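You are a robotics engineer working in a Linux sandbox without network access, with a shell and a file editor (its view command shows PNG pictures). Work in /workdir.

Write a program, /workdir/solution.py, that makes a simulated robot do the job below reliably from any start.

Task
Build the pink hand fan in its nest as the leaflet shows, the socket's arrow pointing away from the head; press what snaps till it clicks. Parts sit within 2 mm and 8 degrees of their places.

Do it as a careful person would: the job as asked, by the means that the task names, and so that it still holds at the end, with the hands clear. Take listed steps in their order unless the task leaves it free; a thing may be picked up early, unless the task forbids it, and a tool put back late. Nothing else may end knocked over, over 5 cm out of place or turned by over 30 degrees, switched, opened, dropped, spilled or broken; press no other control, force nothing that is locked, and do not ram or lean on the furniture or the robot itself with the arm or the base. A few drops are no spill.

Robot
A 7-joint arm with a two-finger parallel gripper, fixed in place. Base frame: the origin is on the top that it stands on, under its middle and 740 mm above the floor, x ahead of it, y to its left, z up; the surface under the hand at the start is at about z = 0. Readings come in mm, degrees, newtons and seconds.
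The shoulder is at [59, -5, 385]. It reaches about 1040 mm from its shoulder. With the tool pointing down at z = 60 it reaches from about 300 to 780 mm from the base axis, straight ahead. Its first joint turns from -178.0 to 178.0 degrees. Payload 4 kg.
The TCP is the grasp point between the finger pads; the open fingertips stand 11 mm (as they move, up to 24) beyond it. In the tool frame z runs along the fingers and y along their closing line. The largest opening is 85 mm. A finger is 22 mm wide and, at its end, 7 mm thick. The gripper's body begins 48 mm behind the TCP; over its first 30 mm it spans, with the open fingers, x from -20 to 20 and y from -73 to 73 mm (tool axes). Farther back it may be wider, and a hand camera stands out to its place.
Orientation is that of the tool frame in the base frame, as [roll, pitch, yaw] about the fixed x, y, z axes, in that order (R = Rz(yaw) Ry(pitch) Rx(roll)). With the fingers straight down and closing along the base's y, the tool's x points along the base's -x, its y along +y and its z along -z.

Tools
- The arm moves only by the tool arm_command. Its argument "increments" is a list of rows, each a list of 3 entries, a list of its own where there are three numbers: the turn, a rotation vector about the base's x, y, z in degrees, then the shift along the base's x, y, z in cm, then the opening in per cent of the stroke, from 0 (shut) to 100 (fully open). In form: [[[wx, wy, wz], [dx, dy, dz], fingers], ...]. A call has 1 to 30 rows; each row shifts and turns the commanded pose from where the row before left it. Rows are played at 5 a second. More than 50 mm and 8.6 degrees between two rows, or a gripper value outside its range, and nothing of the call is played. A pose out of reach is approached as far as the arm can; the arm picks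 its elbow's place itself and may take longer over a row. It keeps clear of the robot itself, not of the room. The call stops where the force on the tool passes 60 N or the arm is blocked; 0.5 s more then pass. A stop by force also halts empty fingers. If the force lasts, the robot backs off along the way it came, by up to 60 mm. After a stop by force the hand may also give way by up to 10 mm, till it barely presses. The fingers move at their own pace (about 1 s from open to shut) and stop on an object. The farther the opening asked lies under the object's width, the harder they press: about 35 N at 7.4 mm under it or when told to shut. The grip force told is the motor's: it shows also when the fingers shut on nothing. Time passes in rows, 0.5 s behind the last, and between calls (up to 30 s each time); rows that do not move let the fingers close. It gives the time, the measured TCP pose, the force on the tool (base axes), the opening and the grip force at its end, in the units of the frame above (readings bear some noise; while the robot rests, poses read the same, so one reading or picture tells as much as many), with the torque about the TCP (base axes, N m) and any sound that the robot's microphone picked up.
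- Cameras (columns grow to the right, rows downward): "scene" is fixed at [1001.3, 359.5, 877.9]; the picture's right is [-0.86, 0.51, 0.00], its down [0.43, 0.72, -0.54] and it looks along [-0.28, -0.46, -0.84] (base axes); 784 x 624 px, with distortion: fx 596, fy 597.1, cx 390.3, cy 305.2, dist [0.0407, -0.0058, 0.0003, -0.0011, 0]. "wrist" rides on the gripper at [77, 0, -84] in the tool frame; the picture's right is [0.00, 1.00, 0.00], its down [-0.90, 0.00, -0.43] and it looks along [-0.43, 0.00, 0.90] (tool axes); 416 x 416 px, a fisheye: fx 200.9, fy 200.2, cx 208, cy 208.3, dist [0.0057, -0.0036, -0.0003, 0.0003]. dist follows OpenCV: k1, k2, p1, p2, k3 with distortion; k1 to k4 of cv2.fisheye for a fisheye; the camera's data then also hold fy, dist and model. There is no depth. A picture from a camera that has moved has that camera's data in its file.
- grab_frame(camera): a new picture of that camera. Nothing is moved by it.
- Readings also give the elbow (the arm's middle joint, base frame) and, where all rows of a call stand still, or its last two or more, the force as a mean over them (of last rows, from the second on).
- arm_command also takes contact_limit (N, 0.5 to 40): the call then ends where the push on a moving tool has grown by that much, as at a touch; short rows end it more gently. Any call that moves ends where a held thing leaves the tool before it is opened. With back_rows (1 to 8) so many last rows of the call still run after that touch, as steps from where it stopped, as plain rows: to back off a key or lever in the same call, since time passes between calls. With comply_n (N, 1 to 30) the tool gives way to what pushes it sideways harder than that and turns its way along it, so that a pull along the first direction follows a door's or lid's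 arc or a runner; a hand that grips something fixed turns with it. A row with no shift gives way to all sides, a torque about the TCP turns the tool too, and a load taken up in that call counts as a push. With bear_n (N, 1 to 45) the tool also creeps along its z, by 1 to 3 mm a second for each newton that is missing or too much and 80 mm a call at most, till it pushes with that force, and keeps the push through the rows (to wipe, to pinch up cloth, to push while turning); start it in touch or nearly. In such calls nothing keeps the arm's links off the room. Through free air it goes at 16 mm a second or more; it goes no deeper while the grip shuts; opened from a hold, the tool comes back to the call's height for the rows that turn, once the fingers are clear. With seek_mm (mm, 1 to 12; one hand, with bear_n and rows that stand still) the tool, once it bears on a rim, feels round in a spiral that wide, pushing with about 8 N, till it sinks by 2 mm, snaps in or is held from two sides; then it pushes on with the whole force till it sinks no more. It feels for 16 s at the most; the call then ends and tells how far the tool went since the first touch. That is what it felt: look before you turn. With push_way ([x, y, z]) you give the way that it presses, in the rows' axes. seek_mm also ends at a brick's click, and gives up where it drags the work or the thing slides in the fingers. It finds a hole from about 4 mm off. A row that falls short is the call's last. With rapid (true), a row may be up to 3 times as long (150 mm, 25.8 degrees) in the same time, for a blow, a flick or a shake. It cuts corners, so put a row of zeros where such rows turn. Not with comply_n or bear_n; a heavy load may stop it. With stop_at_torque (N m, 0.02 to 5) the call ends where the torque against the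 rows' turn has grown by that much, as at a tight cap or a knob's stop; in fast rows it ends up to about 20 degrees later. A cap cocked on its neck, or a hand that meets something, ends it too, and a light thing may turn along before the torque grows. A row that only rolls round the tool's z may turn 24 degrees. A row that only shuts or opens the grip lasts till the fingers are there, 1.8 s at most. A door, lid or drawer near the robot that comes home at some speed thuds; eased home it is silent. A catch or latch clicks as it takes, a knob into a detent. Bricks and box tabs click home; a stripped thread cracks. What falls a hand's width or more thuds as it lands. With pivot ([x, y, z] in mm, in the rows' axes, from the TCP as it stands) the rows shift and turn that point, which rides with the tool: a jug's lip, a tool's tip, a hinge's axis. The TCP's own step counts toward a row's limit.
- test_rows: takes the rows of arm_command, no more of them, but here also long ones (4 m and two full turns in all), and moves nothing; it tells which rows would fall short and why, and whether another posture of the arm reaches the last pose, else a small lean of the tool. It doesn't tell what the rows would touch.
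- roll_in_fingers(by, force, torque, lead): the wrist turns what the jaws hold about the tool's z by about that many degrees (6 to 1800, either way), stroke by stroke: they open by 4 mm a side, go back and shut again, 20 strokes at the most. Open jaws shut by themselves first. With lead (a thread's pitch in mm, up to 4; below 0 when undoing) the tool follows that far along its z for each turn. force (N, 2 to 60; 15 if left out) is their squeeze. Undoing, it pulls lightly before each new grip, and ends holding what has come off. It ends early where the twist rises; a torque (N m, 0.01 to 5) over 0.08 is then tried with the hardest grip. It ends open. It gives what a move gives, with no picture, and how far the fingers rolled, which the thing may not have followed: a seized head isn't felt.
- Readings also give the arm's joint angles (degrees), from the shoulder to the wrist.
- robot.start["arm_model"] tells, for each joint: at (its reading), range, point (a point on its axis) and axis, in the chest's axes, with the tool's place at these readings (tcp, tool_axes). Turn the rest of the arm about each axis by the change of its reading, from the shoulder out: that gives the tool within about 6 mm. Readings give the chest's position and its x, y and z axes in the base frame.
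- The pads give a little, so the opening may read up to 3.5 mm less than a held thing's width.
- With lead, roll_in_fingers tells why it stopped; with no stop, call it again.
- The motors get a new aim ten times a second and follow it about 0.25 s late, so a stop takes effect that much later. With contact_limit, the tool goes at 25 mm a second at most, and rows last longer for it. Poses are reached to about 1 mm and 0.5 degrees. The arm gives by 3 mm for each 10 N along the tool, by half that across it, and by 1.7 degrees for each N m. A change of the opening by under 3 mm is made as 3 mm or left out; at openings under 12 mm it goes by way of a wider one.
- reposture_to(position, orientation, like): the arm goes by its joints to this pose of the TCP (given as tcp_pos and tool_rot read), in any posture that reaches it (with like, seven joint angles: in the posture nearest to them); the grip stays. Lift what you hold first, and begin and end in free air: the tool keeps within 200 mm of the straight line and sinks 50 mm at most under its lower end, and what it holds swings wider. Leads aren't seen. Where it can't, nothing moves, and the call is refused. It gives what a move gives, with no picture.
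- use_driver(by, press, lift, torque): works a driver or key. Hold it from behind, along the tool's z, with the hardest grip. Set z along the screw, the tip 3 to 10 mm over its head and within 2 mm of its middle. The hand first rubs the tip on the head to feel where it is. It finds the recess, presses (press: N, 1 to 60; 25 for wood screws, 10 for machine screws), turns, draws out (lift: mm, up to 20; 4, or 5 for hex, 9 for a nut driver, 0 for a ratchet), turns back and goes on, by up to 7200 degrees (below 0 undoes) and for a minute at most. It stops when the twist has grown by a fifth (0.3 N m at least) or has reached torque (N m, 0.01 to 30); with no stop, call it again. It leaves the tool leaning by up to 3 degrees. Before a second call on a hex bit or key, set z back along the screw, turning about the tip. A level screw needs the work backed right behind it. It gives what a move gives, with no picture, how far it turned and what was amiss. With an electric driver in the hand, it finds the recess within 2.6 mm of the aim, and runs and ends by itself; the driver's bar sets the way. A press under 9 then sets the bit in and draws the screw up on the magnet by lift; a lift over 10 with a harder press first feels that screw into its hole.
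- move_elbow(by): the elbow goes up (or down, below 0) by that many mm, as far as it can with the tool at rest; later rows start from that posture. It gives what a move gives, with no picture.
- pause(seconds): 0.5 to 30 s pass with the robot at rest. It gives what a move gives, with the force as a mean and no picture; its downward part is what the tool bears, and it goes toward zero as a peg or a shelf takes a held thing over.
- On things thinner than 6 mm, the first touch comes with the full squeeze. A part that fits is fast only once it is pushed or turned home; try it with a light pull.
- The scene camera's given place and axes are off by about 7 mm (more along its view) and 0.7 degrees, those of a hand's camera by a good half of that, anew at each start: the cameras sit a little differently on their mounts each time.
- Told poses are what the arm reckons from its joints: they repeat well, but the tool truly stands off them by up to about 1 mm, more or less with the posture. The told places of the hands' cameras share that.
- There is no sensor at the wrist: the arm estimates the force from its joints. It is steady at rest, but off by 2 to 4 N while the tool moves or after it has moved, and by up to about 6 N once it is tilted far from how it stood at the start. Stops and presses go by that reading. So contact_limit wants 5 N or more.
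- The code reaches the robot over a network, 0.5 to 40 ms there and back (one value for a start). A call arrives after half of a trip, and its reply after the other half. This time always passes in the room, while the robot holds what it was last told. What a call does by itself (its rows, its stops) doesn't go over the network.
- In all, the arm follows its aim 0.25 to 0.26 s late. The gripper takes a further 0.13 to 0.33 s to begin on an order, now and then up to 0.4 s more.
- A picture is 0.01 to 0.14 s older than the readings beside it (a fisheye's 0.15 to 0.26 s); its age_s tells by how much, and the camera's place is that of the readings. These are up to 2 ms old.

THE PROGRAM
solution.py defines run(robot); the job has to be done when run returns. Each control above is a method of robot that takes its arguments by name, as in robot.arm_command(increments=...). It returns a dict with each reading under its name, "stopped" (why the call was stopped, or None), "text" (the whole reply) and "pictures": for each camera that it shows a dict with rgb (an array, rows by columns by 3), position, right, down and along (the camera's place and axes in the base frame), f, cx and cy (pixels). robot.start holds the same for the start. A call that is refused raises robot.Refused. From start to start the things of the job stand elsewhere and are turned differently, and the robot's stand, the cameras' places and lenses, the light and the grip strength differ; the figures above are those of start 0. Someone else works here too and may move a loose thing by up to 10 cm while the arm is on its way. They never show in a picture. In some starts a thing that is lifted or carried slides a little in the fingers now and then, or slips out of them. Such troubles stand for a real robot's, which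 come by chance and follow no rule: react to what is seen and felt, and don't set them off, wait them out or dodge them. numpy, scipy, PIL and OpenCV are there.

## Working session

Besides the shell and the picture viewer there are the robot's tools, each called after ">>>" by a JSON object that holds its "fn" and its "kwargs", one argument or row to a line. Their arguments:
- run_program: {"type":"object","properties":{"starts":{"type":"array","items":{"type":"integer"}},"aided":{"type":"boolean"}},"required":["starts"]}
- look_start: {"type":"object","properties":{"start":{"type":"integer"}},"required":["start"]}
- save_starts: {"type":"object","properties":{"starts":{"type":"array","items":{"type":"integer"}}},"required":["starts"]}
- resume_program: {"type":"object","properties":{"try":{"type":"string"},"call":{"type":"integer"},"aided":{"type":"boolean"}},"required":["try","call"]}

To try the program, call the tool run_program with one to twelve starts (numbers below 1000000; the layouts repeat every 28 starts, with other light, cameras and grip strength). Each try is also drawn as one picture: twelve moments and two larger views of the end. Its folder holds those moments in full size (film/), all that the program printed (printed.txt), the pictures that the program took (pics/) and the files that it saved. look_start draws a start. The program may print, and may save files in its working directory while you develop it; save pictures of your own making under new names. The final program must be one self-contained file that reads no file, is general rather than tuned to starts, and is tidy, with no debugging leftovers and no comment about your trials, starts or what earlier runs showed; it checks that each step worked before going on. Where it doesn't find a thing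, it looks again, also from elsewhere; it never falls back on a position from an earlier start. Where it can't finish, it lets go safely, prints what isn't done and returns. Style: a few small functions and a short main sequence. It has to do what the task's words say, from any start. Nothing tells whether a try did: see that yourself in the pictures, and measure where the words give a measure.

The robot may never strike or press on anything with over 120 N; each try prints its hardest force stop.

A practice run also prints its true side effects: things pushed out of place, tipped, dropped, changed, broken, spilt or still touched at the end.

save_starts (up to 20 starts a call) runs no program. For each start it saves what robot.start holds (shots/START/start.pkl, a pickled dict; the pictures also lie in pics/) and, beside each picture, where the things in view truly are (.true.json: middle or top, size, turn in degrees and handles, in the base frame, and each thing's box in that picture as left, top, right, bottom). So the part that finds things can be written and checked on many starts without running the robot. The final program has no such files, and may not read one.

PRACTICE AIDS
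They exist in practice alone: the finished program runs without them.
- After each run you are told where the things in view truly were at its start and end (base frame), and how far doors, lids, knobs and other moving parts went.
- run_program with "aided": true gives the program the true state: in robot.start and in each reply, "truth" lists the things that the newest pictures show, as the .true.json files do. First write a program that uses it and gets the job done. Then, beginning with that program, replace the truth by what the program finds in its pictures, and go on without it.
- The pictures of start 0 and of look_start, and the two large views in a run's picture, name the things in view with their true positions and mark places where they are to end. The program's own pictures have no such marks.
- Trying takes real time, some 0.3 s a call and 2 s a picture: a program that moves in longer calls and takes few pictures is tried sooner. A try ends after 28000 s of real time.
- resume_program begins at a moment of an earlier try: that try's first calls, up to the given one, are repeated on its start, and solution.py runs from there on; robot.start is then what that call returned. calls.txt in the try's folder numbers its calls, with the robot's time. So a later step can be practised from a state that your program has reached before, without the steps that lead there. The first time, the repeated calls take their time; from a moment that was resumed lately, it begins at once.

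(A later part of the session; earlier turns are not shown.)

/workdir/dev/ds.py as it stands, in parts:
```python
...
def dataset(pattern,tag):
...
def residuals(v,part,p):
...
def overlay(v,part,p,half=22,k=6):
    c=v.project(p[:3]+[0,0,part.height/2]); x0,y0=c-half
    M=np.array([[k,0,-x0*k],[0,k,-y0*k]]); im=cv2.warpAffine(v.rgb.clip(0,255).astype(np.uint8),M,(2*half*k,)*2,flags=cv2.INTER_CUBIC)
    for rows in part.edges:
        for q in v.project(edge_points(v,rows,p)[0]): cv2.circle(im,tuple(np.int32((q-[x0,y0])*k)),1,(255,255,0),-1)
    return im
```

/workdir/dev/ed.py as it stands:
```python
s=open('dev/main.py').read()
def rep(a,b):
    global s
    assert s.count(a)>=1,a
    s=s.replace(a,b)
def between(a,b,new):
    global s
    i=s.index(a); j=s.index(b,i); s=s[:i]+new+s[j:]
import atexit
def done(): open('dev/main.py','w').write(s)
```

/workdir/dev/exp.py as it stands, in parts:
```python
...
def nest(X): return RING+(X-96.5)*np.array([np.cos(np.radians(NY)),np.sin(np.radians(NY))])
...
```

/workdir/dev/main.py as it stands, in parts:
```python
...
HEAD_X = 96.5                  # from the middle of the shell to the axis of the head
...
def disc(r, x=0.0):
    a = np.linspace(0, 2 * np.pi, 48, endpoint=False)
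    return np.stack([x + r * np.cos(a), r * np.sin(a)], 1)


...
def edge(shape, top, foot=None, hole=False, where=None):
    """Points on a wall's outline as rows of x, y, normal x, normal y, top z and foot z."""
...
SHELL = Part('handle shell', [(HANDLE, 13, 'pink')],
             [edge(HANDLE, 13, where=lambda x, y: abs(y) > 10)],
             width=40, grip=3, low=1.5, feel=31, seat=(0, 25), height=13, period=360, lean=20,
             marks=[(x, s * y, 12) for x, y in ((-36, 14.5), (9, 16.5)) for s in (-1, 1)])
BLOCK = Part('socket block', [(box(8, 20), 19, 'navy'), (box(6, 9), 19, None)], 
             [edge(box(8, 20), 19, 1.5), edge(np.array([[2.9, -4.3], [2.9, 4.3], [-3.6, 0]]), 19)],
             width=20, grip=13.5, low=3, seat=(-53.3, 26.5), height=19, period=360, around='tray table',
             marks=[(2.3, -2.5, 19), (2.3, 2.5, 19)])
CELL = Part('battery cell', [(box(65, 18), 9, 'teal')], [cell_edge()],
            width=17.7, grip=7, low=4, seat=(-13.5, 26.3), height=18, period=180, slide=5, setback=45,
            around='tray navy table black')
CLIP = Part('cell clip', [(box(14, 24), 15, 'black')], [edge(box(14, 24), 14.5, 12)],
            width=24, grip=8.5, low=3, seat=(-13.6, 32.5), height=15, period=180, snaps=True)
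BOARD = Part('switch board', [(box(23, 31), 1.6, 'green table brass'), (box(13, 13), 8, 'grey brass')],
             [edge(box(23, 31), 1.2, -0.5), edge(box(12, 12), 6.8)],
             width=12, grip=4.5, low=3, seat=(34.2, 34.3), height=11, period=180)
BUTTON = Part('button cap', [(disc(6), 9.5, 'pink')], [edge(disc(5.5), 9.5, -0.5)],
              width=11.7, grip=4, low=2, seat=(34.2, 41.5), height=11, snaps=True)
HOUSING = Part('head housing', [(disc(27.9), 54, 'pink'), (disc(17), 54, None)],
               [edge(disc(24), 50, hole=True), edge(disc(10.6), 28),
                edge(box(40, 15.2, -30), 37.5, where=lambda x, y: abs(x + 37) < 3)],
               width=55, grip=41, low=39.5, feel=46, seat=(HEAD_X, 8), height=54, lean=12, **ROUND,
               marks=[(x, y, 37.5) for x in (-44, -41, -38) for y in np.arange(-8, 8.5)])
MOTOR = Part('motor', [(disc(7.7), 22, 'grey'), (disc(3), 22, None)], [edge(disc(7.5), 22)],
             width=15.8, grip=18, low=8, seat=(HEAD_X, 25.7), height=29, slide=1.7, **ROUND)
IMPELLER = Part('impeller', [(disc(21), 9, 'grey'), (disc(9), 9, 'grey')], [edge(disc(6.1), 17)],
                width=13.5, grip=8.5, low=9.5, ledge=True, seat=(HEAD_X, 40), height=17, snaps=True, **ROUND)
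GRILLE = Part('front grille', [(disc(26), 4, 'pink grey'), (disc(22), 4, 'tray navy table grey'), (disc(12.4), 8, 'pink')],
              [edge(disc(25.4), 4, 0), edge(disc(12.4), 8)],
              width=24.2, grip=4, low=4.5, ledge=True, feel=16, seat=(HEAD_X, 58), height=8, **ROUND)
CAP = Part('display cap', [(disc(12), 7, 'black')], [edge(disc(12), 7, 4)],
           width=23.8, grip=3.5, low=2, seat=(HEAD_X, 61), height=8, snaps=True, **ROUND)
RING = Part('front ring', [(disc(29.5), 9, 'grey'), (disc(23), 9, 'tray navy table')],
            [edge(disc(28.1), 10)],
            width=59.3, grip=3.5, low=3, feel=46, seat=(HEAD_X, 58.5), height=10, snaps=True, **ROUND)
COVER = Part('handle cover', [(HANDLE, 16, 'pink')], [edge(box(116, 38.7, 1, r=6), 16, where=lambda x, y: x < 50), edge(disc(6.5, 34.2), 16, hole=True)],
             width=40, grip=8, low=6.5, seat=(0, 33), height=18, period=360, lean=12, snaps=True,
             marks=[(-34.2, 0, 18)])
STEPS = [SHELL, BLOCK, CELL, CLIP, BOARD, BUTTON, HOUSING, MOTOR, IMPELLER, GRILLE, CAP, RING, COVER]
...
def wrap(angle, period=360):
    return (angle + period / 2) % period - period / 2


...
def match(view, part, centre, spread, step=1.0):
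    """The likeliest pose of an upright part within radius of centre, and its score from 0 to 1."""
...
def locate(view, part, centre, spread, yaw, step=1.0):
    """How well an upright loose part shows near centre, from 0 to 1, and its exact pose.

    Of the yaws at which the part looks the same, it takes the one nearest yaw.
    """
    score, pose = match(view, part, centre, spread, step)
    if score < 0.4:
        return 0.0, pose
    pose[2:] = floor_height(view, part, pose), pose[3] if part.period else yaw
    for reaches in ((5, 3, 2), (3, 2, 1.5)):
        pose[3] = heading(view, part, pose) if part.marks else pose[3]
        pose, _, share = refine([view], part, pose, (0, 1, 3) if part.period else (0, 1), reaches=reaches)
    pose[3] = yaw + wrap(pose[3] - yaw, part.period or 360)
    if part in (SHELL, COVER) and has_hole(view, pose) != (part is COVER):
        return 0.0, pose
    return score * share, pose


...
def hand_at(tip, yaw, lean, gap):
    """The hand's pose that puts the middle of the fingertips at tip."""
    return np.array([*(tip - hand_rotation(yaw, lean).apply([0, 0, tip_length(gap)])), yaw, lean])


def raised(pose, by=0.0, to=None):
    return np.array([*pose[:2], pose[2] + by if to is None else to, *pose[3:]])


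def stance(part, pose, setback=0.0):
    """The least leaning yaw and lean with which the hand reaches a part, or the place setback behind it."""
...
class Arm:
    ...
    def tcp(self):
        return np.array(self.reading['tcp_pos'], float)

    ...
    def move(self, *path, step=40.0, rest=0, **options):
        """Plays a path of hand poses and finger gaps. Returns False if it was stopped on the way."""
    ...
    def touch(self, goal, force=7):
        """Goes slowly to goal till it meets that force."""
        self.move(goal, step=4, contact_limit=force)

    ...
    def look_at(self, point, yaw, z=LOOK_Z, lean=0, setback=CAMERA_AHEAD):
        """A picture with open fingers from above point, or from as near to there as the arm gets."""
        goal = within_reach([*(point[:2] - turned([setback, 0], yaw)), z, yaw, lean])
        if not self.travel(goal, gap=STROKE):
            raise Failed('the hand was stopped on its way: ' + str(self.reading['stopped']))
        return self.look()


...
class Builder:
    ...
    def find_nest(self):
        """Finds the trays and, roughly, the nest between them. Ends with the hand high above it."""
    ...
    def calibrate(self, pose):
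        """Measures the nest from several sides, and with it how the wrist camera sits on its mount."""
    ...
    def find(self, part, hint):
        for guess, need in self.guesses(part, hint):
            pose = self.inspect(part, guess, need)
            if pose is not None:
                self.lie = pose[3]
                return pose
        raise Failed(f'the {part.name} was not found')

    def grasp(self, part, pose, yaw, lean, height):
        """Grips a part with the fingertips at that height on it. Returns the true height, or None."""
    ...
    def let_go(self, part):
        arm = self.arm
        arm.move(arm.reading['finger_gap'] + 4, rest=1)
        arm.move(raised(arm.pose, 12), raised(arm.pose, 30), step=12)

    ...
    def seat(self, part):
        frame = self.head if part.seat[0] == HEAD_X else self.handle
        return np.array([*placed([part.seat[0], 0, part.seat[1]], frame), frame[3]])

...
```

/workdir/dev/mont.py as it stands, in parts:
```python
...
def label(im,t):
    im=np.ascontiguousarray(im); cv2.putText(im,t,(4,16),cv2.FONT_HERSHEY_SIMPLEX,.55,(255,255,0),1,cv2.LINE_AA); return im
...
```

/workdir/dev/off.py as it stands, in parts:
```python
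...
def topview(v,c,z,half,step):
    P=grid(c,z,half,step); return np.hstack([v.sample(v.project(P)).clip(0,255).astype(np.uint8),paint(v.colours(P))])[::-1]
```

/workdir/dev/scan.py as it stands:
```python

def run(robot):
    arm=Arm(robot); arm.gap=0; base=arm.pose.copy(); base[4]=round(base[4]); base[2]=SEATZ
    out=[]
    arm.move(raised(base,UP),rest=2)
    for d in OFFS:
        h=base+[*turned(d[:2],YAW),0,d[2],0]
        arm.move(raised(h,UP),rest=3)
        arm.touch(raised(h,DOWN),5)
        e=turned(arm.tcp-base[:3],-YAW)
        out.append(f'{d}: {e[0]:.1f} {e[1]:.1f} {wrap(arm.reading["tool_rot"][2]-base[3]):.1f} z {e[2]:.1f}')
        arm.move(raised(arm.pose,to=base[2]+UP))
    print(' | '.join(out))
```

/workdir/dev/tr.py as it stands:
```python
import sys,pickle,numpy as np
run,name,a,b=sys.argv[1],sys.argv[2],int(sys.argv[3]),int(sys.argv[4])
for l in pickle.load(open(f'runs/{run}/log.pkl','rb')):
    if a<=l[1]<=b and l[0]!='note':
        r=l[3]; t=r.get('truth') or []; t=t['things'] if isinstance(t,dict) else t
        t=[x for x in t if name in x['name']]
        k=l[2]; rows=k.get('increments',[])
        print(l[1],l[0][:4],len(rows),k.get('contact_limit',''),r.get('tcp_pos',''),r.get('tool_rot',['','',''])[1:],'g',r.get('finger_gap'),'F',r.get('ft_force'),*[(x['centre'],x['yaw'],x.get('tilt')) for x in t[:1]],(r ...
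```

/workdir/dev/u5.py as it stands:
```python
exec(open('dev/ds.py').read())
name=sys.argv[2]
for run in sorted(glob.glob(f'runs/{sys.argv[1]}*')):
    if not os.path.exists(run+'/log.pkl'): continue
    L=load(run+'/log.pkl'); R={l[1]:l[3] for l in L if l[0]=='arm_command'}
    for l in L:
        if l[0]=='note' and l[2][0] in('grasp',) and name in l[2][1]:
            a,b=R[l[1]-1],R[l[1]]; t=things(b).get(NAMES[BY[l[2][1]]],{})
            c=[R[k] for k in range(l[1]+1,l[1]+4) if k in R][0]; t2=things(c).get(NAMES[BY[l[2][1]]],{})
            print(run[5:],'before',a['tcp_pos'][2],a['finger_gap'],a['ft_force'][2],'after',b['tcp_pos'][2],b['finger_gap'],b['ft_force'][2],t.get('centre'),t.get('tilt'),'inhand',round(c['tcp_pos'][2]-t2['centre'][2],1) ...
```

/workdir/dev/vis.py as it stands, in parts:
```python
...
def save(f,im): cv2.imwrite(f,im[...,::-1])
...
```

```bash
cd /workdir && (cat dev/main.py; echo "def note(*a): pass"; echo "YAW=90.0; SEATZ=33+7.97+tip_length(40); UP=13; DOWN=3.5; OFFS=[(x,0,0) for x in np.arange(-2,2.1,.5).tolist()]+[(0,x,0) for x in np.arange(-2,2.1,.5).tolist()]+[(0,0,x) for x in (-2,-1,1,2)]"; cat dev/scan.py) > solution.py; grep -h "check handle shell\|check handle cover\|check head\|check button" runs/021_start11/log.txt
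```

```text
  37 check handle shell [-0.32 -0.33 0.00 0.02] 1.00
 130 check button cap [0.34 1.12 0.00 0.00] 0.87
 148 check head housing [-1.22 -0.41 0.00 0.00] 0.87
 259 check handle cover [-0.93 0.85 0.00 0.03] 0.84
```

>>> {"fn": "resume_program", "kwargs": {
  "try": "021_start11",
  "call": 253,
  "aided": true
}}

```text
start 11: the program ran to its end; ended at 491 s after 67 calls; force stops 0; side effects: none; picture: runs/023_start11/film.png
truly, at the start (base frame, mm): ribbed handle shell middle [718.0, -268.0, 11.0], turned 90.0 degrees; charging socket block middle [719.0, -378.0, 14.0], turned 90.0 degrees; fan battery cell middle [559.0, 22.0, 9.0], turned 114.0 degrees; switch board middle [650.0, -224.0, 10.0], turned 90.0 degrees; head housing middle [765.0, 208.0, 31.0], turned 112.0 degrees; small motor middle [743.0, 302.0, 19.0], turned 112.0 degrees; front grille middle [649.0, 148.0, 8.0], turned 112.0 degrees; cell clip middle [651.0, -294.0, 11.0], turned 90.0 degrees; button cap middle [651.0, -364.0, 10.0], turned 90.0 degrees; loose impeller middle [687.0, 265.0, 12.0], turned 112.0 degrees; display cap middle [708.0, 174.0, 8.0], turned 112.0 degrees; front ring middle [612.0, 230.0, 9.0], turned 112.0 degrees; handle cover middle [586.0, -294.0, 13.0], turned 90.0 degrees; handle parts tray middle [654.0, -294.0, 7.0], turned 90.0 degrees; hand fan leaflet middle [407.0, 41.0, 133.0], turned 88.0 degrees
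truly, at the end (base frame, mm): ribbed handle shell middle [716.0, -63.0, 32.0], turned 90.0 degrees; charging socket block middle [715.0, -117.0, 37.0], turned 90.0 degrees; fan battery cell middle [716.0, -77.0, 36.0], turned 90.0 degrees; switch board middle [715.0, -29.0, 40.0], turned 90.0 degrees; head housing middle [715.0, 23.0, 35.0], turned 90.0 degrees; front grille middle [649.0, 148.0, 8.0], turned 112.0 degrees; cell clip middle [716.0, -77.0, 40.0], turned 90.0 degrees; button cap middle [715.0, -29.0, 47.0], turned 91.0 degrees; loose impeller middle [715.0, 33.0, 49.0], turned 77.0 degrees; display cap middle [712.0, 30.0, 61.0], turned 90.0 degrees; front ring middle [715.0, 33.0, 63.0], turned 89.0 degrees; handle cover middle [586.0, -294.0, 13.0], turned 90.0 degrees; handle parts tray middle [654.0, -294.0, 7.0], turned 90.0 degrees; head parts tray middle [692.0, 214.0, 7.0], turned 112.0 degrees; hand fan leaflet middle [407.0, 41.0, 133.0], turned 88.0 degrees
(-2.0, 0, 0): -2.8 -1.2 0.1 z 8.4 | (-1.5, 0, 0): -1.2 0.4 0.1 z 8.2 | (-1.0, 0, 0): -1.1 -0.5 0.1 z 8.6 | (-0.5, 0, 0): -0.4 0.3 -0.3 z 8.3 | (0.0, 0, 0): 0.1 -0.8 0.2 z 8.7 | (0.5, 0, 0): 0.7 -0.2 -0.3 z 8.3 | (1.0, 0, 0): 0.8 0.0 0.2 z 8.4 | (1.5, 0, 0): 1.9 -0.8 0.2 z 8.3 | (2.0, 0, 0): 1.8 0.4 -0.3 z 8.5 | (0, -2.0, 0): -0.2 -2.1 0.2 z 8.3 | (0, -1.5, 0): 0.3 -1.0 -0.3 z 8.5 | (0, -1.0, 0): 0.4 -2.0 0.2 z 8.4 | (0, -0.5, 0): -0.1 -0.3 -0.1 z 8.6 | (0, 0.0, 0): -0.1 -0.1 -0.1 z 8.8 | (0, 0.5, 0): -0.0 0.9 0.4 z 8.4 | (0, 1.0, 0): 0.1 1.1 -0.1 z 8.6 | (0, 1.5, 0): -0.0 1.6 -0.1 z 8.6 | (0, 2.0, 0): 0.9 2.2 -0.1 z 8.5 | (0, 0, -2): -0.4 -0.3 -1.9 z 8.6 | (0, 0, -1): -0.1 -0.0 -0.9 z 8.5 | (0, 0, 1): -0.4 -0.1 0.9 z 8.6 | (0, 0, 2): 0.2 0.5 1.9 z 8.3
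```

```bash
cd /workdir && grep -v candidate runs/021_start14/log.txt | sed -n 10,24p | cut -c1-120; python dev/tr.py 021_start5 ring 234 247 | grep arm_ | cut -c1-150; python dev/tr.py 021_start5 cell 70 86 | grep arm_ | cut -c1-150; mv runs/021_start14 /tmp/; python dev/u5.py 021 ring; mv /tmp/021_start14 runs/
```

```text
  37 check handle shell [0.15 -0.46 0.00 -0.04] 1.00
  39 fit socket block 0.83 [731.3 -434.5 4.00 88.76]
  39 free place [609.5 -447.4 4.00] 32.00
  42 grasp socket block [0.80 0.03 0.62] 20.40 [0.30 1.10 1.40]
  43 gripped socket block <view> 9.77
  45 carried socket block None 20.40
  50 fit socket block 0.64 [608.8 -448.0 4.00 91.27]
  52 odd grasp socket block [0.58 1.04 8.51] 31.90
  54 STOP stopped in row 4: the arm was blocked (hand on something outside); the commanded pose is now the measured one
  54 odd the hand was stopped on its way: stopped in row 4: the arm was blocked (hand on something outside); the command
  56 fit socket block 0.00 [763.8 -410.3 0.00 90.00]
  64 fit socket block 0.64 [608.9 -448.0 4.00 91.09]
  66 odd grasp socket block [0.60 0.69 6.91] 31.90
  69 fit socket block 0.71 [608.9 -447.9 4.00 91.45]
  71 odd grasp socket block [2.46 1.05 13.11] 31.90
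234 arm_ 5  [539.8, 236.6, 38.4] [0.2, 90.2] g 71.2 F [-2.3, -0.6, 1.2] ([540.0, 237.0, 9.0], 89.0, 0)  
235 arm_ 4 8 [540.1, 236.6, 25.7] [0.2, 90.3] g 71.2 F [-1.4, -0.3, 1.1] ([540.0, 237.0, 9.0], 89.0, 0)  
236 arm_ 2  [539.9, 237.0, 26.6] [-0.3, 90.2] g 59.6 F [-2.3, -1.3, 0.8] ([541.0, 237.0, 9.0], 89.0, 0)  
238 arm_ 6  [540.0, 237.2, 98.3] [-0.3, 90.2] g 59.6 F [-1.2, -2.1, -0.7] ([540.0, 237.0, 81.0], 89.0, 0)  
239 arm_ 15  [665.9, -16.9, 98.9] [-0.3, 90.3] g 59.6 F [-2.0, -0.5, -1.2] ([666.0, -17.0, 82.0], 89.0, 0)  
241 arm_ 7 7 [666.0, -16.5, 81.5] [0.1, 89.8] g 59.6 F [-3.0, -0.6, 0.0] ([666.0, -17.0, 65.0], 89.0, 0) stopped in row 7: the force on the tool  
242 arm_ 7 25 [665.6, -16.3, 68.9] [0.1, 89.8] g 59.2 F [-3.4, -1.5, 20.3] ([666.0, -17.0, 64.0], 88.0, 0)  
243 arm_ 2  [665.5, -16.2, 68.4] [0.1, 89.8] g 63.2 F [-1.2, -1.2, 0.2] ([666.0, -17.0, 65.0], 88.0, 0)  
244 arm_ 3  [660.8, -16.3, 86.1] [-0.1, 89.8] g 63.2 F [-2.3, -1.0, -0.8] ([665.0, -17.0, 65.0], 90.0, 0)  
245 arm_ 6  [666.1, -16.1, 104.1] [0.1, 89.8] g 46.4 F [-2.9, -0.2, 0.0] ([664.0, -17.0, 65.0], 90.0, 0)  
246 arm_ 6 7 [665.7, -16.0, 91.1] [0.1, 89.8] g 46.4 F [-2.5, -2.4, 1.4] ([665.0, -17.0, 65.0], 90.0, 0) stopped in row 6: the force on the tool  
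247 arm_ 9 35 [665.7, -15.9, 89.9] [-0.1, 89.8] g 46.8 F [-2.7, -0.9, 3.7] ([665.0, -17.0, 63.0], 90.0, 0) stopped in row 9: the force on the tool  : 
70 arm_ 5 8 [504.9, -93.9, 31.2] [-0.1, 87.2] g 30.0 F [-1.6, -0.4, 1.5] ([505.0, -94.0, 9.0], 87.0, 11)  
71 arm_ 2  [505.0, -93.9, 31.1] [-0.1, 87.2] g 18.0 F [-1.8, -0.5, 1.4] ([505.0, -94.0, 9.0], 87.0, 13)  
73 arm_ 4  [504.9, -94.6, 84.0] [-0.1, 87.2] g 0.0 F [-2.2, -0.9, -1.7] ([480.0, -93.0, 9.0], 88.0, 172) stopped in row 4: the held thing left th 
74 arm_ 7  [503.0, -139.2, 89.7] [-0.1, 87.2] g 85.2 F [-0.9, 0.1, -0.4] ([480.0, -93.0, 9.0], 88.0, 172)  
76 arm_ 5  [478.8, -138.6, 90.7] [-0.1, 87.7] g 85.2 F [0.1, -2.0, -1.6] ([480.0, -93.0, 9.0], 88.0, 172)  
78 arm_ 5  [479.3, -94.2, 47.3] [0.1, 87.6] g 30.0 F [-1.5, -1.2, 0.7] ([480.0, -93.0, 9.0], 88.0, 172)  
79 arm_ 5 8 [480.9, -93.2, 34.7] [0.1, 87.7] g 29.6 F [-0.2, -1.6, 0.1] ([480.0, -93.0, 9.0], 88.0, 172) stopped in row 5: the force on the tool  
80 arm_ 3  [479.7, -93.3, 90.9] [0.1, 87.7] g 30.0 F [-0.7, -1.5, -2.2] ([480.0, -93.0, 9.0], 88.0, 172)  
81 arm_ 6  [477.9, -138.6, 89.8] [0.1, 87.7] g 85.2 F [-1.0, -0.1, -1.5] ([480.0, -93.0, 9.0], 88.0, 172)  
83 arm_ 5  [479.6, -93.7, 47.8] [0.2, 88.1] g 30.4 F [-1.2, -1.7, 0.8] ([480.0, -93.0, 9.0], 88.0, 172)  
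84 arm_ 5 8 [481.4, -93.9, 32.3] [0.2, 88.1] g 30.0 F [0.3, -1.1, 3.6] ([480.0, -93.0, 9.0], 88.0, 172)  
85 arm_ 2  [480.0, -93.4, 30.6] [0.2, 88.1] g 18.0 F [-2.2, -2.1, -0.9] ([480.0, -93.0, 10.0], 88.0, 170)  
021_start1 before 27.5 72.0 1.7 after 29.6 56.4 7.2 [576.0, 331.0, 9.0] 0 inhand 81.6 71.5 0
021_start1 before 26.1 71.3 2.3 after 29.1 58.0 2.5 [578.0, 331.0, 10.0] 1 inhand 18.9 58.0 2
021_start11 before 25.8 71.2 2.5 after 26.3 59.5 2.4 [612.0, 230.0, 9.0] 0 inhand 16.8 59.5 0
021_start12 before 25.6 71.3 0.4 after 25.8 59.5 0.7 [627.0, 297.0, 9.0] 0 inhand 16.0 59.5 0
021_start13 before 25.1 72.0 -0.3 after 26.2 59.6 -0.1 [604.0, 364.0, 9.0] 0 inhand 16.6 59.6 1
021_start16 before 26.2 71.2 1.0 after 29.1 56.8 4.5 [639.0, 303.0, 9.0] 0 inhand 81.2 71.6 0
021_start16 before 26.6 71.2 1.8 after 26.9 59.6 2.2 [639.0, 303.0, 9.0] 0 inhand 17.2 59.6 0
021_start4 before 26.1 71.2 -0.9 after 27.2 59.5 1.7 [210.0, -344.0, 9.0] 0 inhand 17.2 59.5 0
021_start5 before 25.7 71.2 1.1 after 26.6 59.6 0.8 [541.0, 237.0, 9.0] 0 inhand 17.3 59.6 0
021_start8 before 25.8 72.0 1.0 after 26.1 59.6 1.2 [606.0, 222.0, 9.0] 0 inhand 16.9 59.6 0
```

```bash
cd /workdir && cat > dev/x1.py <<'E'

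def note(*a): pass
def run(robot):
    b=Builder(robot); arm=b.arm; b.calibrate(b.find_nest()); part=RING; hint=None
    def tr():
        t=arm.reading['truth']; t=t['things'] if isinstance(t,dict) else t
        return [x for x in t if x['name']=='front ring'][0]
    pose=b.find(part,None)
    for shut in (0,56):
        out=[]
        for g in (1,2,3,4,5.5,7):
            pose=b.find(part,pose); yaw,lean=stance(part,pose)
            hand=hand_at(pose[:3]+[0,0,g],yaw,lean,part.width)
            arm.move(raised(hand,to=arm.pose[2]),part.width+8,raised(hand,14)); arm.touch(hand,8); z0=arm.tcp[2]-hand[2]+g
            arm.move(shut,rest=2); z1=arm.tcp[2]-hand[2]+g; gap=arm.reading['finger_gap']; F=arm.reading['ft_force'][2]
            arm.move(raised(arm.pose,12),rest=2); t=tr()
            out.append(f"{z0:.1f}>{z1:.1f} g{gap} F{F} in{arm.tcp[2]-t['centre'][2]:.1f} t{t.get('tilt')}")
            arm.touch(raised(hand,-3),5); b.let_go(part)
        print(shut,' | '.join(out))
E
cat dev/main.py dev/x1.py > solution.py
```

```text
(no output)
```

>>> {"fn": "run_program", "kwargs": {
  "starts": [1,16],
  "aided": true
}}

```text
start 1: the program ran to its end; ended at 200 s after 129 calls; force stops 0; side effects: none; picture: runs/024_start1/film.png
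truly, at the start (base frame, mm): ribbed handle shell middle [638.0, -277.0, 11.0], turned 88.0 degrees; charging socket block middle [635.0, -387.0, 14.0], turned 88.0 degrees; fan battery cell middle [457.0, -39.0, 9.0], turned 95.0 degrees; switch board middle [572.0, -230.0, 10.0], turned 88.0 degrees; head housing middle [665.0, 207.0, 31.0], turned 66.0 degrees; small motor middle [717.0, 287.0, 19.0], turned 66.0 degrees; front grille middle [541.0, 248.0, 8.0], turned 66.0 degrees; cell clip middle [570.0, -300.0, 11.0], turned 88.0 degrees; button cap middle [568.0, -370.0, 10.0], turned 88.0 degrees; loose impeller middle [652.0, 302.0, 12.0], turned 66.0 degrees; display cap middle [602.0, 223.0, 8.0], turned 66.0 degrees; front ring middle [575.0, 331.0, 9.0], turned 66.0 degrees; handle cover middle [505.0, -298.0, 13.0], turned 88.0 degrees; hand fan leaflet middle [302.0, -122.0, 133.0], turned 84.0 degrees; handle parts tray middle [573.0, -300.0, 7.0], turned 88.0 degrees
truly, at the end (base frame, mm): ribbed handle shell middle [638.0, -277.0, 11.0], turned 88.0 degrees; charging socket block middle [635.0, -387.0, 14.0], turned 88.0 degrees; fan battery cell middle [457.0, -39.0, 9.0], turned 95.0 degrees; switch board middle [572.0, -230.0, 10.0], turned 88.0 degrees; head housing middle [665.0, 207.0, 31.0], turned 66.0 degrees; small motor middle [717.0, 287.0, 19.0], turned 66.0 degrees; front grille middle [541.0, 248.0, 8.0], turned 66.0 degrees; cell clip middle [570.0, -300.0, 11.0], turned 88.0 degrees; button cap middle [568.0, -370.0, 10.0], turned 88.0 degrees; loose impeller middle [652.0, 302.0, 12.0], turned 66.0 degrees; display cap middle [602.0, 223.0, 8.0], turned 66.0 degrees; front ring middle [578.0, 330.0, 9.0], turned 64.0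 degrees; handle cover middle [505.0, -298.0, 13.0], turned 88.0 degrees; head parts tray middle [619.0, 263.0, 7.0], turned 66.0 degrees; boxed wrist strap middle [286.0, 347.0, 14.0], turned 89.0 degrees; boxed wrist strap middle [284.0, 296.0, 14.0], turned 90.0 degrees
0 0.9>1.0 g59.1 F1.1 in14.3 t0 | 1.4>1.8 g59.1 F0.7 in15.8 t0 | 2.6>2.8 g59.1 F1.7 in16.1 t0 | 3.7>4.2 g59.1 F2.2 in18.7 t2 | 5.2>6.7 g56.8 F2.8 in20.7 t0 | 7.0>7.0 g56.4 F1.9 in20.3 t0
56 0.5>0.6 g59.1 F2.6 in13.8 t0 | 1.4>1.4 g59.1 F2.2 in14.7 t0 | 2.8>2.7 g58.9 F-0.3 in16.2 t0 | 3.3>6.2 g57.5 F5.6 in19.2 t2 | 5.8>6.5 g57.3 F3.6 in20.3 t0 | 6.6>6.8 g56.4 F1.3 in20.5 t0

start 16: the program ran to its end; ended at 195 s after 129 calls; force stops 0; side effects: none; picture: runs/024_start16/film.png
truly, at the start (base frame, mm): ribbed handle shell middle [680.0, -223.0, 11.0], turned 90.0 degrees; charging socket block middle [680.0, -333.0, 14.0], turned 90.0 degrees; fan battery cell middle [585.0, 76.0, 9.0], turned 94.0 degrees; switch board middle [612.0, -178.0, 10.0], turned 90.0 degrees; head housing middle [775.0, 234.0, 31.0], turned 94.0 degrees; small motor middle [784.0, 329.0, 19.0], turned 94.0 degrees; front grille middle [646.0, 213.0, 8.0], turned 94.0 degrees; cell clip middle [612.0, -248.0, 11.0], turned 90.0 degrees; button cap middle [612.0, -318.0, 10.0], turned 90.0 degrees; loose impeller middle [720.0, 312.0, 12.0], turned 94.0 degrees; display cap middle [711.0, 219.0, 8.0], turned 94.0 degrees; front ring middle [637.0, 303.0, 9.0], turned 94.0 degrees; handle cover middle [547.0, -248.0, 13.0], turned 90.0 degrees; hand fan leaflet middle [371.0, 60.0, 133.0], turned 93.0 degrees; boxed wrist strap middle [334.0, 346.0, 14.0], turned 90.0 degrees; head parts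 tray middle [708.0, 262.0, 7.0], turned 94.0 degrees
truly, at the end (base frame, mm): ribbed handle shell middle [680.0, -223.0, 11.0], turned 90.0 degrees; charging socket block middle [680.0, -333.0, 14.0], turned 90.0 degrees; fan battery cell middle [585.0, 76.0, 9.0], turned 94.0 degrees; switch board middle [612.0, -178.0, 10.0], turned 90.0 degrees; head housing middle [776.0, 234.0, 31.0], turned 94.0 degrees; small motor middle [784.0, 329.0, 19.0], turned 94.0 degrees; front grille middle [647.0, 213.0, 8.0], turned 94.0 degrees; cell clip middle [612.0, -248.0, 11.0], turned 90.0 degrees; button cap middle [612.0, -318.0, 10.0], turned 90.0 degrees; loose impeller middle [720.0, 312.0, 12.0], turned 94.0 degrees; display cap middle [711.0, 220.0, 8.0], turned 94.0 degrees; front ring middle [639.0, 301.0, 9.0], turned 91.0 degrees; handle cover middle [547.0, -248.0, 13.0], turned 90.0 degrees; head parts tray middle [709.0, 262.0, 7.0], turned 94.0 degrees; boxed wrist strap middle [334.0, 346.0, 14.0], turned 90.0 degrees; boxed wrist strap middle [336.0, 397.0, 14.0], turned 89.0 degrees
0 1.9>5.8 g58.4 F10.6 in18.4 t2 | 2.6>4.0 g59.6 F2.4 in16.8 t1 | 2.4>5.9 g58.4 F4.8 in18.3 t2 | 4.2>6.4 g57.2 F5.3 in19.6 t0 | 5.6>6.6 g57.2 F1.5 in19.9 t0 | 6.2>6.7 g56.8 F1.1 in20.2 t0
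56 2.1>5.6 g58.4 F9.8 in17.8 t3 | 2.0>5.7 g58.4 F8.6 in18.1 t3 | 2.9>3.4 g59.6 F2.3 in16.5 t0 | 3.7>4.0 g59.6 F1.6 in17.5 t0 | 5.3>4.9 g61.6 F1.0 in30.0 t0 | 6.6>6.5 g56.8 F2.4 in20.1 t0
```

```bash
cd /workdir && cat > dev/u2.py <<'E'
exec(open('dev/ds.py').read())
ims=[]; Q={}
for run,o,n,part,tp,v in dataset('021','fit'):
    if tp is None or n[3] is None or np.linalg.norm(n[3][:2]-tp[:2])>8: continue
    Q.setdefault(part.name,[]).append(round(float(n[2]),2))
    if part in(IMPELLER,CAP) and n[2]<.62:
        v=v(); p=n[3]; sc=match(v,part,p,10)[0]
        ims.append(label(np.hstack([overlay(v,part,p,33,3),cv2.resize(topview(v,p,13,33,1)[:,67:],(198,198),interpolation=0)]),f'{run} {n[2]:.2f} {sc:.2f}'))
for k,q in Q.items(): print(k,sorted(q)[:5])
save('v/a.png',mgrid(ims[:9],3))
E
python dev/u2.py 2>&1 | grep -v Warn
```

```text
handle shell [0.86, 0.91, 0.91, 0.94, 0.94]
socket block [0.74, 0.75, 0.76, 0.76, 0.77]
battery cell [0.86, 0.86, 0.87, 0.88, 0.88]
cell clip [0.73, 0.74, 0.77, 0.81, 0.83]
switch board [0.61, 0.65, 0.68, 0.68, 0.69]
button cap [0.62, 0.75, 0.82, 0.84, 0.85]
head housing [0.8, 0.82, 0.86, 0.87, 0.87]
motor [0.89, 0.9, 0.9, 0.9, 0.9]
impeller [0.33, 0.35, 0.66, 0.68, 0.69]
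front grille [0.76, 0.78, 0.79, 0.79, 0.8]
display cap [0.57, 0.64, 0.66, 0.67, 0.7]
front ring [0.84, 0.84, 0.84, 0.84, 0.85]
handle cover [0.75, 0.79, 0.8, 0.81, 0.83]
```

View /workdir/v/a.png

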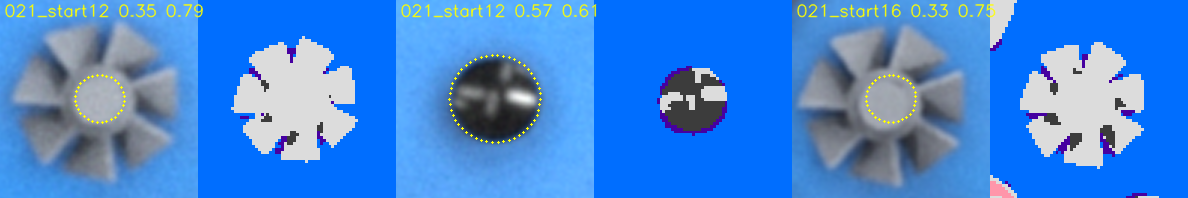

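```bash
cd /workdir && cat > dev/u8.py <<'E'
exec(open('dev/ds.py').read())
D=[(run,tp,v(),n[3]) for pat in('020','021') for run,o,n,part,tp,v in dataset(pat,'fit') if part is IMPELLER and tp is not None and n[3] is not None and np.linalg.norm(n[3][:2]-tp[:2])<8]
for name,E in (('old',[edge(disc(6.1),17)]),('9',[edge(disc(9),8.5)]),('both',[edge(disc(6.1),17),edge(disc(9),8.5)]),('both2',[edge(disc(6.1),17),edge(disc(9.4),8.5)])):
    IMPELLER.edges=E; R=[];S=[]
    for run,tp,v,p0 in D:
        q,p=locate(v,IMPELLER,p0,8,tp[3]); R.append([q,*(p-p0)[:2]]); S.append(np.nanmean(residuals(v,IMPELLER,p),1))
    R=np.array(R); print(name,np.sort(R[:,0])[:6],np.median(R[:,0]).round(2),np.sort(np.hypot(R[:,1],R[:,2]))[-6:],np.median(S,0))
E
python dev/u8.py 2>&1 | grep -v Warn
```

```text
old [0.26 0.35 0.63 0.67 0.68 0.69] 0.74 [0.01 0.01 0.01 0.02 1.7  2.55] [-0.02]
9 [0.34 0.38 0.39 0.39 0.39 0.41] 0.44 [2.01 2.01 2.01 2.09 2.13 2.34] [-0.72]
both [0.3  0.34 0.35 0.37 0.38 0.38] 0.39 [0.13 0.33 0.41 0.44 0.46 2.16] [-0.01  0.8 ]
both2 [0.49 0.59 0.59 0.61 0.61 0.62] 0.63 [0.16 0.19 0.22 0.29 0.62 2.47] [-0.01  0.42]
```

```bash
cd /workdir && sed -i "s/^for name,E in .*/for name,E in (('9.8',[edge(disc(9.8),8.5)]),('both',[edge(disc(6.1),17),edge(disc(9.8),8.5)]),('both2',[edge(disc(6.1),17),edge(disc(10.1),8.5)]),('tips',[edge(disc(6.1),17),edge(disc(9.8),8.5),edge(disc(21.3),6)])):/" dev/u8.py; python dev/u8.py 2>&1 | grep -v Warn; sed -i 's/for reaches in ((5, 3, 2), (3, 2, 1.5)):/for reaches in ((5 if part.period else 3, 3, 2), (2, 1.5)):/' dev/main.py; sed -i "s/^for name,E in (/for name,E in (('old',[edge(disc(6.1),17)]),/" dev/u8.py; python dev/u8.py 2>&1 | grep -v Warn
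```

```text
9.8 [0.26 0.27 0.28 0.29 0.29 0.32] 0.54 [0.34 0.37 0.45 0.75 2.58 3.6 ] [0.01]
both [0.55 0.6  0.6  0.6  0.63 0.63] 0.65 [0.09 0.11 0.12 0.12 0.71 2.6 ] [-0.01  0.03]
both2 [0.54 0.58 0.6  0.6  0.61 0.62] 0.67 [0.08 0.08 0.09 0.09 0.75 2.62] [-0.01 -0.27]
tips [0.51 0.52 0.52 0.55 0.57 0.57] 0.62 [0.18 0.18 0.19 0.2  0.74 2.59] [-0.01  0.02  0.26]
old [0.63 0.65 0.68 0.69 0.7  0.7 ] 0.74 [0.01 0.01 0.01 0.01 0.63 2.63] [-0.03]
9.8 [0.46 0.52 0.54 0.55 0.55 0.56] 0.6 [0.2  0.22 0.23 0.25 0.77 2.59] [0.02]
both [0.55 0.6  0.6  0.61 0.63 0.63] 0.65 [0.09 0.09 0.11 0.11 0.71 2.6 ] [-0.01  0.02]
both2 [0.54 0.6  0.6  0.6  0.61 0.62] 0.67 [0.08 0.08 0.08 0.1  0.75 2.62] [-0.01 -0.26]
tips [0.52 0.52 0.53 0.55 0.57 0.57] 0.61 [0.17 0.18 0.19 0.21 0.74 2.59] [-0.02  0.03  0.23]
```

```bash
cd /workdir && cat > dev/x2.py <<'E'

def note(*a): pass
NAMES={SHELL:'ribbed handle shell',BLOCK:'charging socket block',CELL:'fan battery cell',CLIP:'cell clip',BOARD:'switch board',BUTTON:'button cap',HOUSING:'head housing',MOTOR:'small motor',IMPELLER:'loose impeller',GRILLE:'front grille',CAP:'display cap',RING:'front ring',COVER:'handle cover'}
def run(robot):
    import pickle
    b=Builder(robot); arm=b.arm; b.calibrate(b.find_nest()); out=[]; shots=[]
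    def tr(part):
        t=arm.reading['truth']; t=t['things'] if isinstance(t,dict) else t
        return ([x for x in t if x['name']==NAMES[part]]+[None])[0]
    for part in STEPS:
        try:
            pose=b.find(part,None); yaw,lean=stance(part,pose)
            h=b.grasp(part,pose,yaw,lean,max(part.grip,part.low+11*abs(np.sin(np.radians(lean)))*bool(lean)))
            if h is None: continue
            up=raised(arm.pose,41 if part.seat[0]!=HEAD_X or part is HOUSING else 55)
            way=b.nest[:2]-pose[:2]; way=np.r_[way/np.linalg.norm(way),0,0,0]
            arm.move(up,step=15,rest=2); arm.move(part.width+2,up+12*way,step=4,rest=4)
            v=arm.look_at(pose,b.nest[3],100,setback=40); t=tr(part)
            shots.append(dict(part=part.name,pic=v.picture,reading={k:x for k,x in arm.reading.items() if k!='pictures'},mount=arm.mount,gains=arm.gains,truth=t))
            out.append(f"{part.name} d{np.linalg.norm(np.array(t['centre'][:2])-pose[:2]):.0f} z{t['centre'][2]:.0f} t{t.get('tilt')} y{wrap(t['yaw']-pose[3]):.0f}" if t else part.name+' unseen')
        except Failed as e: out.append(str(e))
    print(' | '.join(out)); pickle.dump(shots,open('drops.pkl','wb'))
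E
python - <<'E'
exec(open('/workdir/dev/ed.py').read().replace("dev/main","/workdir/dev/main"))
rep("width=59.3, grip=3.5, low=3","width=56.8, grip=6.5, low=6.5")
done()
E
cat dev/main.py dev/x2.py > solution.py
```

```text
(no output)
```

>>> {"fn": "run_program", "kwargs": {
  "starts": [1,7,13,16],
  "aided": true
}}

```text
start 1: the program ran to its end; ended at 259 s after 149 calls; force stops 0; side effects: none; picture: runs/025_start1/film.png
truly, at the start (base frame, mm): ribbed handle shell middle [638.0, -277.0, 11.0], turned 88.0 degrees; charging socket block middle [635.0, -387.0, 14.0], turned 88.0 degrees; fan battery cell middle [457.0, -39.0, 9.0], turned 95.0 degrees; switch board middle [572.0, -230.0, 10.0], turned 88.0 degrees; head housing middle [665.0, 207.0, 31.0], turned 66.0 degrees; small motor middle [717.0, 287.0, 19.0], turned 66.0 degrees; front grille middle [541.0, 248.0, 8.0], turned 66.0 degrees; cell clip middle [570.0, -300.0, 11.0], turned 88.0 degrees; button cap middle [568.0, -370.0, 10.0], turned 88.0 degrees; loose impeller middle [652.0, 302.0, 12.0], turned 66.0 degrees; display cap middle [602.0, 223.0, 8.0], turned 66.0 degrees; front ring middle [575.0, 331.0, 9.0], turned 66.0 degrees; handle cover middle [505.0, -298.0, 13.0], turned 88.0 degrees; hand fan leaflet middle [302.0, -122.0, 133.0], turned 84.0 degrees; handle parts tray middle [573.0, -300.0, 7.0], turned 88.0 degrees
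truly, at the end (base frame, mm): ribbed handle shell middle [640.0, -277.0, 11.0], turned 89.0 degrees; charging socket block middle [634.0, -387.0, 14.0], turned 89.0 degrees; fan battery cell middle [457.0, -39.0, 9.0], turned 95.0 degrees; switch board middle [567.0, -229.0, 10.0], turned 90.0 degrees; head housing middle [663.0, 232.0, 31.0], turned 68.0 degrees; small motor middle [777.0, 265.0, 8.0], turned 66.0 degrees; front grille middle [542.0, 247.0, 8.0], turned 65.0 degrees; cell clip middle [566.0, -308.0, 11.0], turned 85.0 degrees; button cap middle [545.0, -369.0, 10.0], turned 90.0 degrees; loose impeller middle [652.0, 302.0, 12.0], turned 64.0 degrees; front ring middle [574.0, 331.0, 9.0], turned 65.0 degrees; handle cover middle [506.0, -297.0, 13.0], turned 89.0 degrees; handle parts tray middle [573.0, -300.0, 7.0], turned 88.0 degrees; hand fan leaflet middle [302.0, -122.0, 133.0], turned 84.0 degrees
handle shell d1 z11 t0 y1 | socket block d2 z14 t0 y0 | battery cell d1 z9 t15 y0 | cell clip d9 z11 t0 y-4 | switch board d5 z10 t0 y1 | button cap d24 z10 t180 y1 | head housing d13 z31 t0 y0 | motor d64 z8 t90 y0 | impeller d1 z12 t0 y-2 | front grille d1 z8 t0 y-1 | display cap d28 z8 t0 y26 | front ring d1 z9 t0 y-1 | handle cover d1 z13 t0 y1

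start 7: the program ran to its end; ended at 277 s after 152 calls; force stops 0; side effects: none; picture: runs/025_start7/film.png
truly, at the start (base frame, mm): ribbed handle shell middle [684.0, -225.0, 11.0], turned 87.0 degrees; charging socket block middle [678.0, -335.0, 14.0], turned 87.0 degrees; fan battery cell middle [530.0, 88.0, 9.0], turned 58.0 degrees; switch board middle [618.0, -177.0, 10.0], turned 87.0 degrees; head housing middle [651.0, 249.0, 31.0], turned 85.0 degrees; small motor middle [675.0, 342.0, 19.0], turned 85.0 degrees; front grille middle [520.0, 249.0, 8.0], turned 85.0 degrees; cell clip middle [615.0, -247.0, 11.0], turned 87.0 degrees; button cap middle [611.0, -316.0, 10.0], turned 87.0 degrees; loose impeller middle [609.0, 335.0, 12.0], turned 85.0 degrees; display cap middle [585.0, 244.0, 8.0], turned 85.0 degrees; front ring middle [526.0, 338.0, 9.0], turned 85.0 degrees; handle cover middle [550.0, -243.0, 13.0], turned 87.0 degrees; hand fan leaflet middle [355.0, -91.0, 133.0], turned 96.0 degrees; handle parts tray middle [618.0, -247.0, 7.0], turned 87.0 degrees
truly, at the end (base frame, mm): ribbed handle shell middle [683.0, -224.0, 11.0], turned 86.0 degrees; charging socket block middle [690.0, -336.0, 14.0], turned 88.0 degrees; fan battery cell middle [530.0, 89.0, 9.0], turned 58.0 degrees; switch board middle [616.0, -173.0, 10.0], turned 82.0 degrees; head housing middle [651.0, 250.0, 31.0], turned 84.0 degrees; small motor middle [674.0, 341.0, 19.0], turned 85.0 degrees; front grille middle [520.0, 248.0, 8.0], turned 86.0 degrees; cell clip middle [613.0, -247.0, 11.0], turned 76.0 degrees; button cap middle [610.0, -316.0, 10.0], turned 87.0 degrees; loose impeller middle [607.0, 333.0, 12.0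], turned 85.0 degrees; display cap middle [585.0, 244.0, 8.0], turned 85.0 degrees; front ring middle [525.0, 338.0, 9.0], turned 85.0 degrees; handle cover middle [569.0, -196.0, 13.0], turned 88.0 degrees; handle parts tray middle [618.0, -247.0, 7.0], turned 87.0 degrees; hand fan leaflet middle [355.0, -91.0, 133.0], turned 96.0 degrees
handle shell d2 z11 t0 y-1 | socket block d13 z14 t90 y0 | battery cell d2 z9 t15 y0 | cell clip d0 z11 t0 y-11 | switch board d5 z10 t0 y-5 | button cap d0 z10 t0 y0 | head housing d9 z31 t0 y-0 | motor d0 z19 t0 y1 | impeller d1 z12 t0 y1 | front grille d0 z8 t0 y2 | front ring d0 z9 t0 y1 | handle cover d0 z13 t0 y0

start 13: the program ran to its end; ended at 254 s after 146 calls; force stops 0; side effects: none; picture: runs/025_start13/film.png
truly, at the start (base frame, mm): ribbed handle shell middle [704.0, -220.0, 11.0], turned 92.0 degrees; charging socket block middle [708.0, -330.0, 14.0], turned 92.0 degrees; fan battery cell middle [562.0, -43.0, 12.0], turned 90.0 degrees; switch board middle [635.0, -177.0, 10.0], turned 92.0 degrees; head housing middle [706.0, 249.0, 31.0], turned 72.0 degrees; small motor middle [749.0, 334.0, 19.0], turned 72.0 degrees; front grille middle [578.0, 278.0, 8.0], turned 72.0 degrees; cell clip middle [637.0, -247.0, 11.0], turned 92.0 degrees; button cap middle [640.0, -317.0, 10.0], turned 92.0 degrees; loose impeller middle [683.0, 342.0, 12.0], turned 72.0 degrees; display cap middle [640.0, 259.0, 8.0], turned 72.0 degrees; front ring middle [603.0, 364.0, 9.0], turned 72.0 degrees; handle cover middle [572.0, -250.0, 13.0], turned 92.0 degrees; hand fan leaflet middle [383.0, 15.0, 133.0], turned 89.0 degrees; handle parts tray middle [640.0, -247.0, 7.0], turned 92.0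 degrees
truly, at the end (base frame, mm): ribbed handle shell middle [704.0, -220.0, 11.0], turned 93.0 degrees; charging socket block middle [709.0, -330.0, 14.0], turned 90.0 degrees; fan battery cell middle [487.0, -44.0, 9.0], turned 89.0 degrees; switch board middle [636.0, -177.0, 10.0], turned 97.0 degrees; head housing middle [706.0, 248.0, 31.0], turned 73.0 degrees; small motor middle [669.0, 377.0, 12.0], turned 11.0 degrees; front grille middle [577.0, 278.0, 8.0], turned 72.0 degrees; cell clip middle [636.0, -247.0, 11.0], turned 92.0 degrees; button cap middle [549.0, -318.0, 10.0], turned 91.0 degrees; loose impeller middle [656.0, 336.0, 12.0], turned 82.0 degrees; display cap middle [641.0, 259.0, 8.0], turned 72.0 degrees; front ring middle [610.0, 359.0, 9.0], turned 72.0 degrees; handle cover middle [573.0, -250.0, 13.0], turned 91.0 degrees; handle parts tray middle [640.0, -247.0, 7.0], turned 92.0 degrees; hand fan leaflet middle [383.0, 15.0, 133.0], turned 89.0 degrees
handle shell d1 z11 t0 y1 | socket block d1 z14 t0 y-2 | battery cell d75 z9 t127 y-1 | cell clip d2 z11 t0 y-0 | switch board d1 z10 t0 y5 | button cap d92 z10 t180 y-1 | head housing d12 z31 t0 y1 | motor d97 z12 t90 y120 | impeller d4 z12 t0 y10 | front grille d1 z8 t0 y-0 | front ring d8 z9 t0 y-0 | handle cover d0 z13 t0 y-1

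start 16: the program ran to its end; ended at 254 s after 150 calls; force stops 0; side effects: none; picture: runs/025_start16/film.png
truly, at the start (base frame, mm): ribbed handle shell middle [680.0, -223.0, 11.0], turned 90.0 degrees; charging socket block middle [680.0, -333.0, 14.0], turned 90.0 degrees; fan battery cell middle [585.0, 76.0, 9.0], turned 94.0 degrees; switch board middle [612.0, -178.0, 10.0], turned 90.0 degrees; head housing middle [775.0, 234.0, 31.0], turned 94.0 degrees; small motor middle [784.0, 329.0, 19.0], turned 94.0 degrees; front grille middle [646.0, 213.0, 8.0], turned 94.0 degrees; cell clip middle [612.0, -248.0, 11.0], turned 90.0 degrees; button cap middle [612.0, -318.0, 10.0], turned 90.0 degrees; loose impeller middle [720.0, 312.0, 12.0], turned 94.0 degrees; display cap middle [711.0, 219.0, 8.0], turned 94.0 degrees; front ring middle [637.0, 303.0, 9.0], turned 94.0 degrees; handle cover middle [547.0, -248.0, 13.0], turned 90.0 degrees; hand fan leaflet middle [371.0, 60.0, 133.0], turned 93.0 degrees; boxed wrist strap middle [334.0, 346.0, 14.0], turned 90.0 degrees; head parts tray middle [708.0, 262.0, 7.0], turned 94.0 degrees
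truly, at the end (base frame, mm): ribbed handle shell middle [679.0, -222.0, 11.0], turned 90.0 degrees; charging socket block middle [680.0, -333.0, 14.0], turned 83.0 degrees; fan battery cell middle [584.0, 76.0, 9.0], turned 94.0 degrees; switch board middle [611.0, -178.0, 10.0], turned 90.0 degrees; head housing middle [737.0, 205.0, 32.0], turned 113.0 degrees; small motor middle [785.0, 333.0, 19.0], turned 90.0 degrees; front grille middle [647.0, 213.0, 8.0], turned 97.0 degrees; cell clip middle [647.0, -247.0, 17.0], turned 90.0 degrees; button cap middle [612.0, -317.0, 10.0], turned 84.0 degrees; loose impeller middle [720.0, 308.0, 12.0], turned 94.0 degrees; display cap middle [711.0, 220.0, 8.0], turned 94.0 degrees; front ring middle [637.0, 304.0, 9.0], turned 96.0 degrees; handle cover middle [546.0, -247.0, 13.0], turned 89.0 degrees; handle parts tray middle [615.0, -248.0, 7.0], turned 90.0 degrees; hand fan leaflet middle [371.0, 60.0, 133.0], turned 93.0 degrees
handle shell d2 z11 t0 y0 | socket block d1 z14 t0 y-6 | battery cell d1 z9 t24 y0 | cell clip d35 z17 t143 y0 | switch board d1 z10 t0 y0 | button cap d1 z10 t0 y-6 | head housing d52 z42 t82 y64 | impeller d3 z12 t0 y-1 | front grille d1 z8 t0 y2 | the display cap was not found | front ring d3 z9 t0 y1 | handle cover d2 z13 t0 y-1
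```

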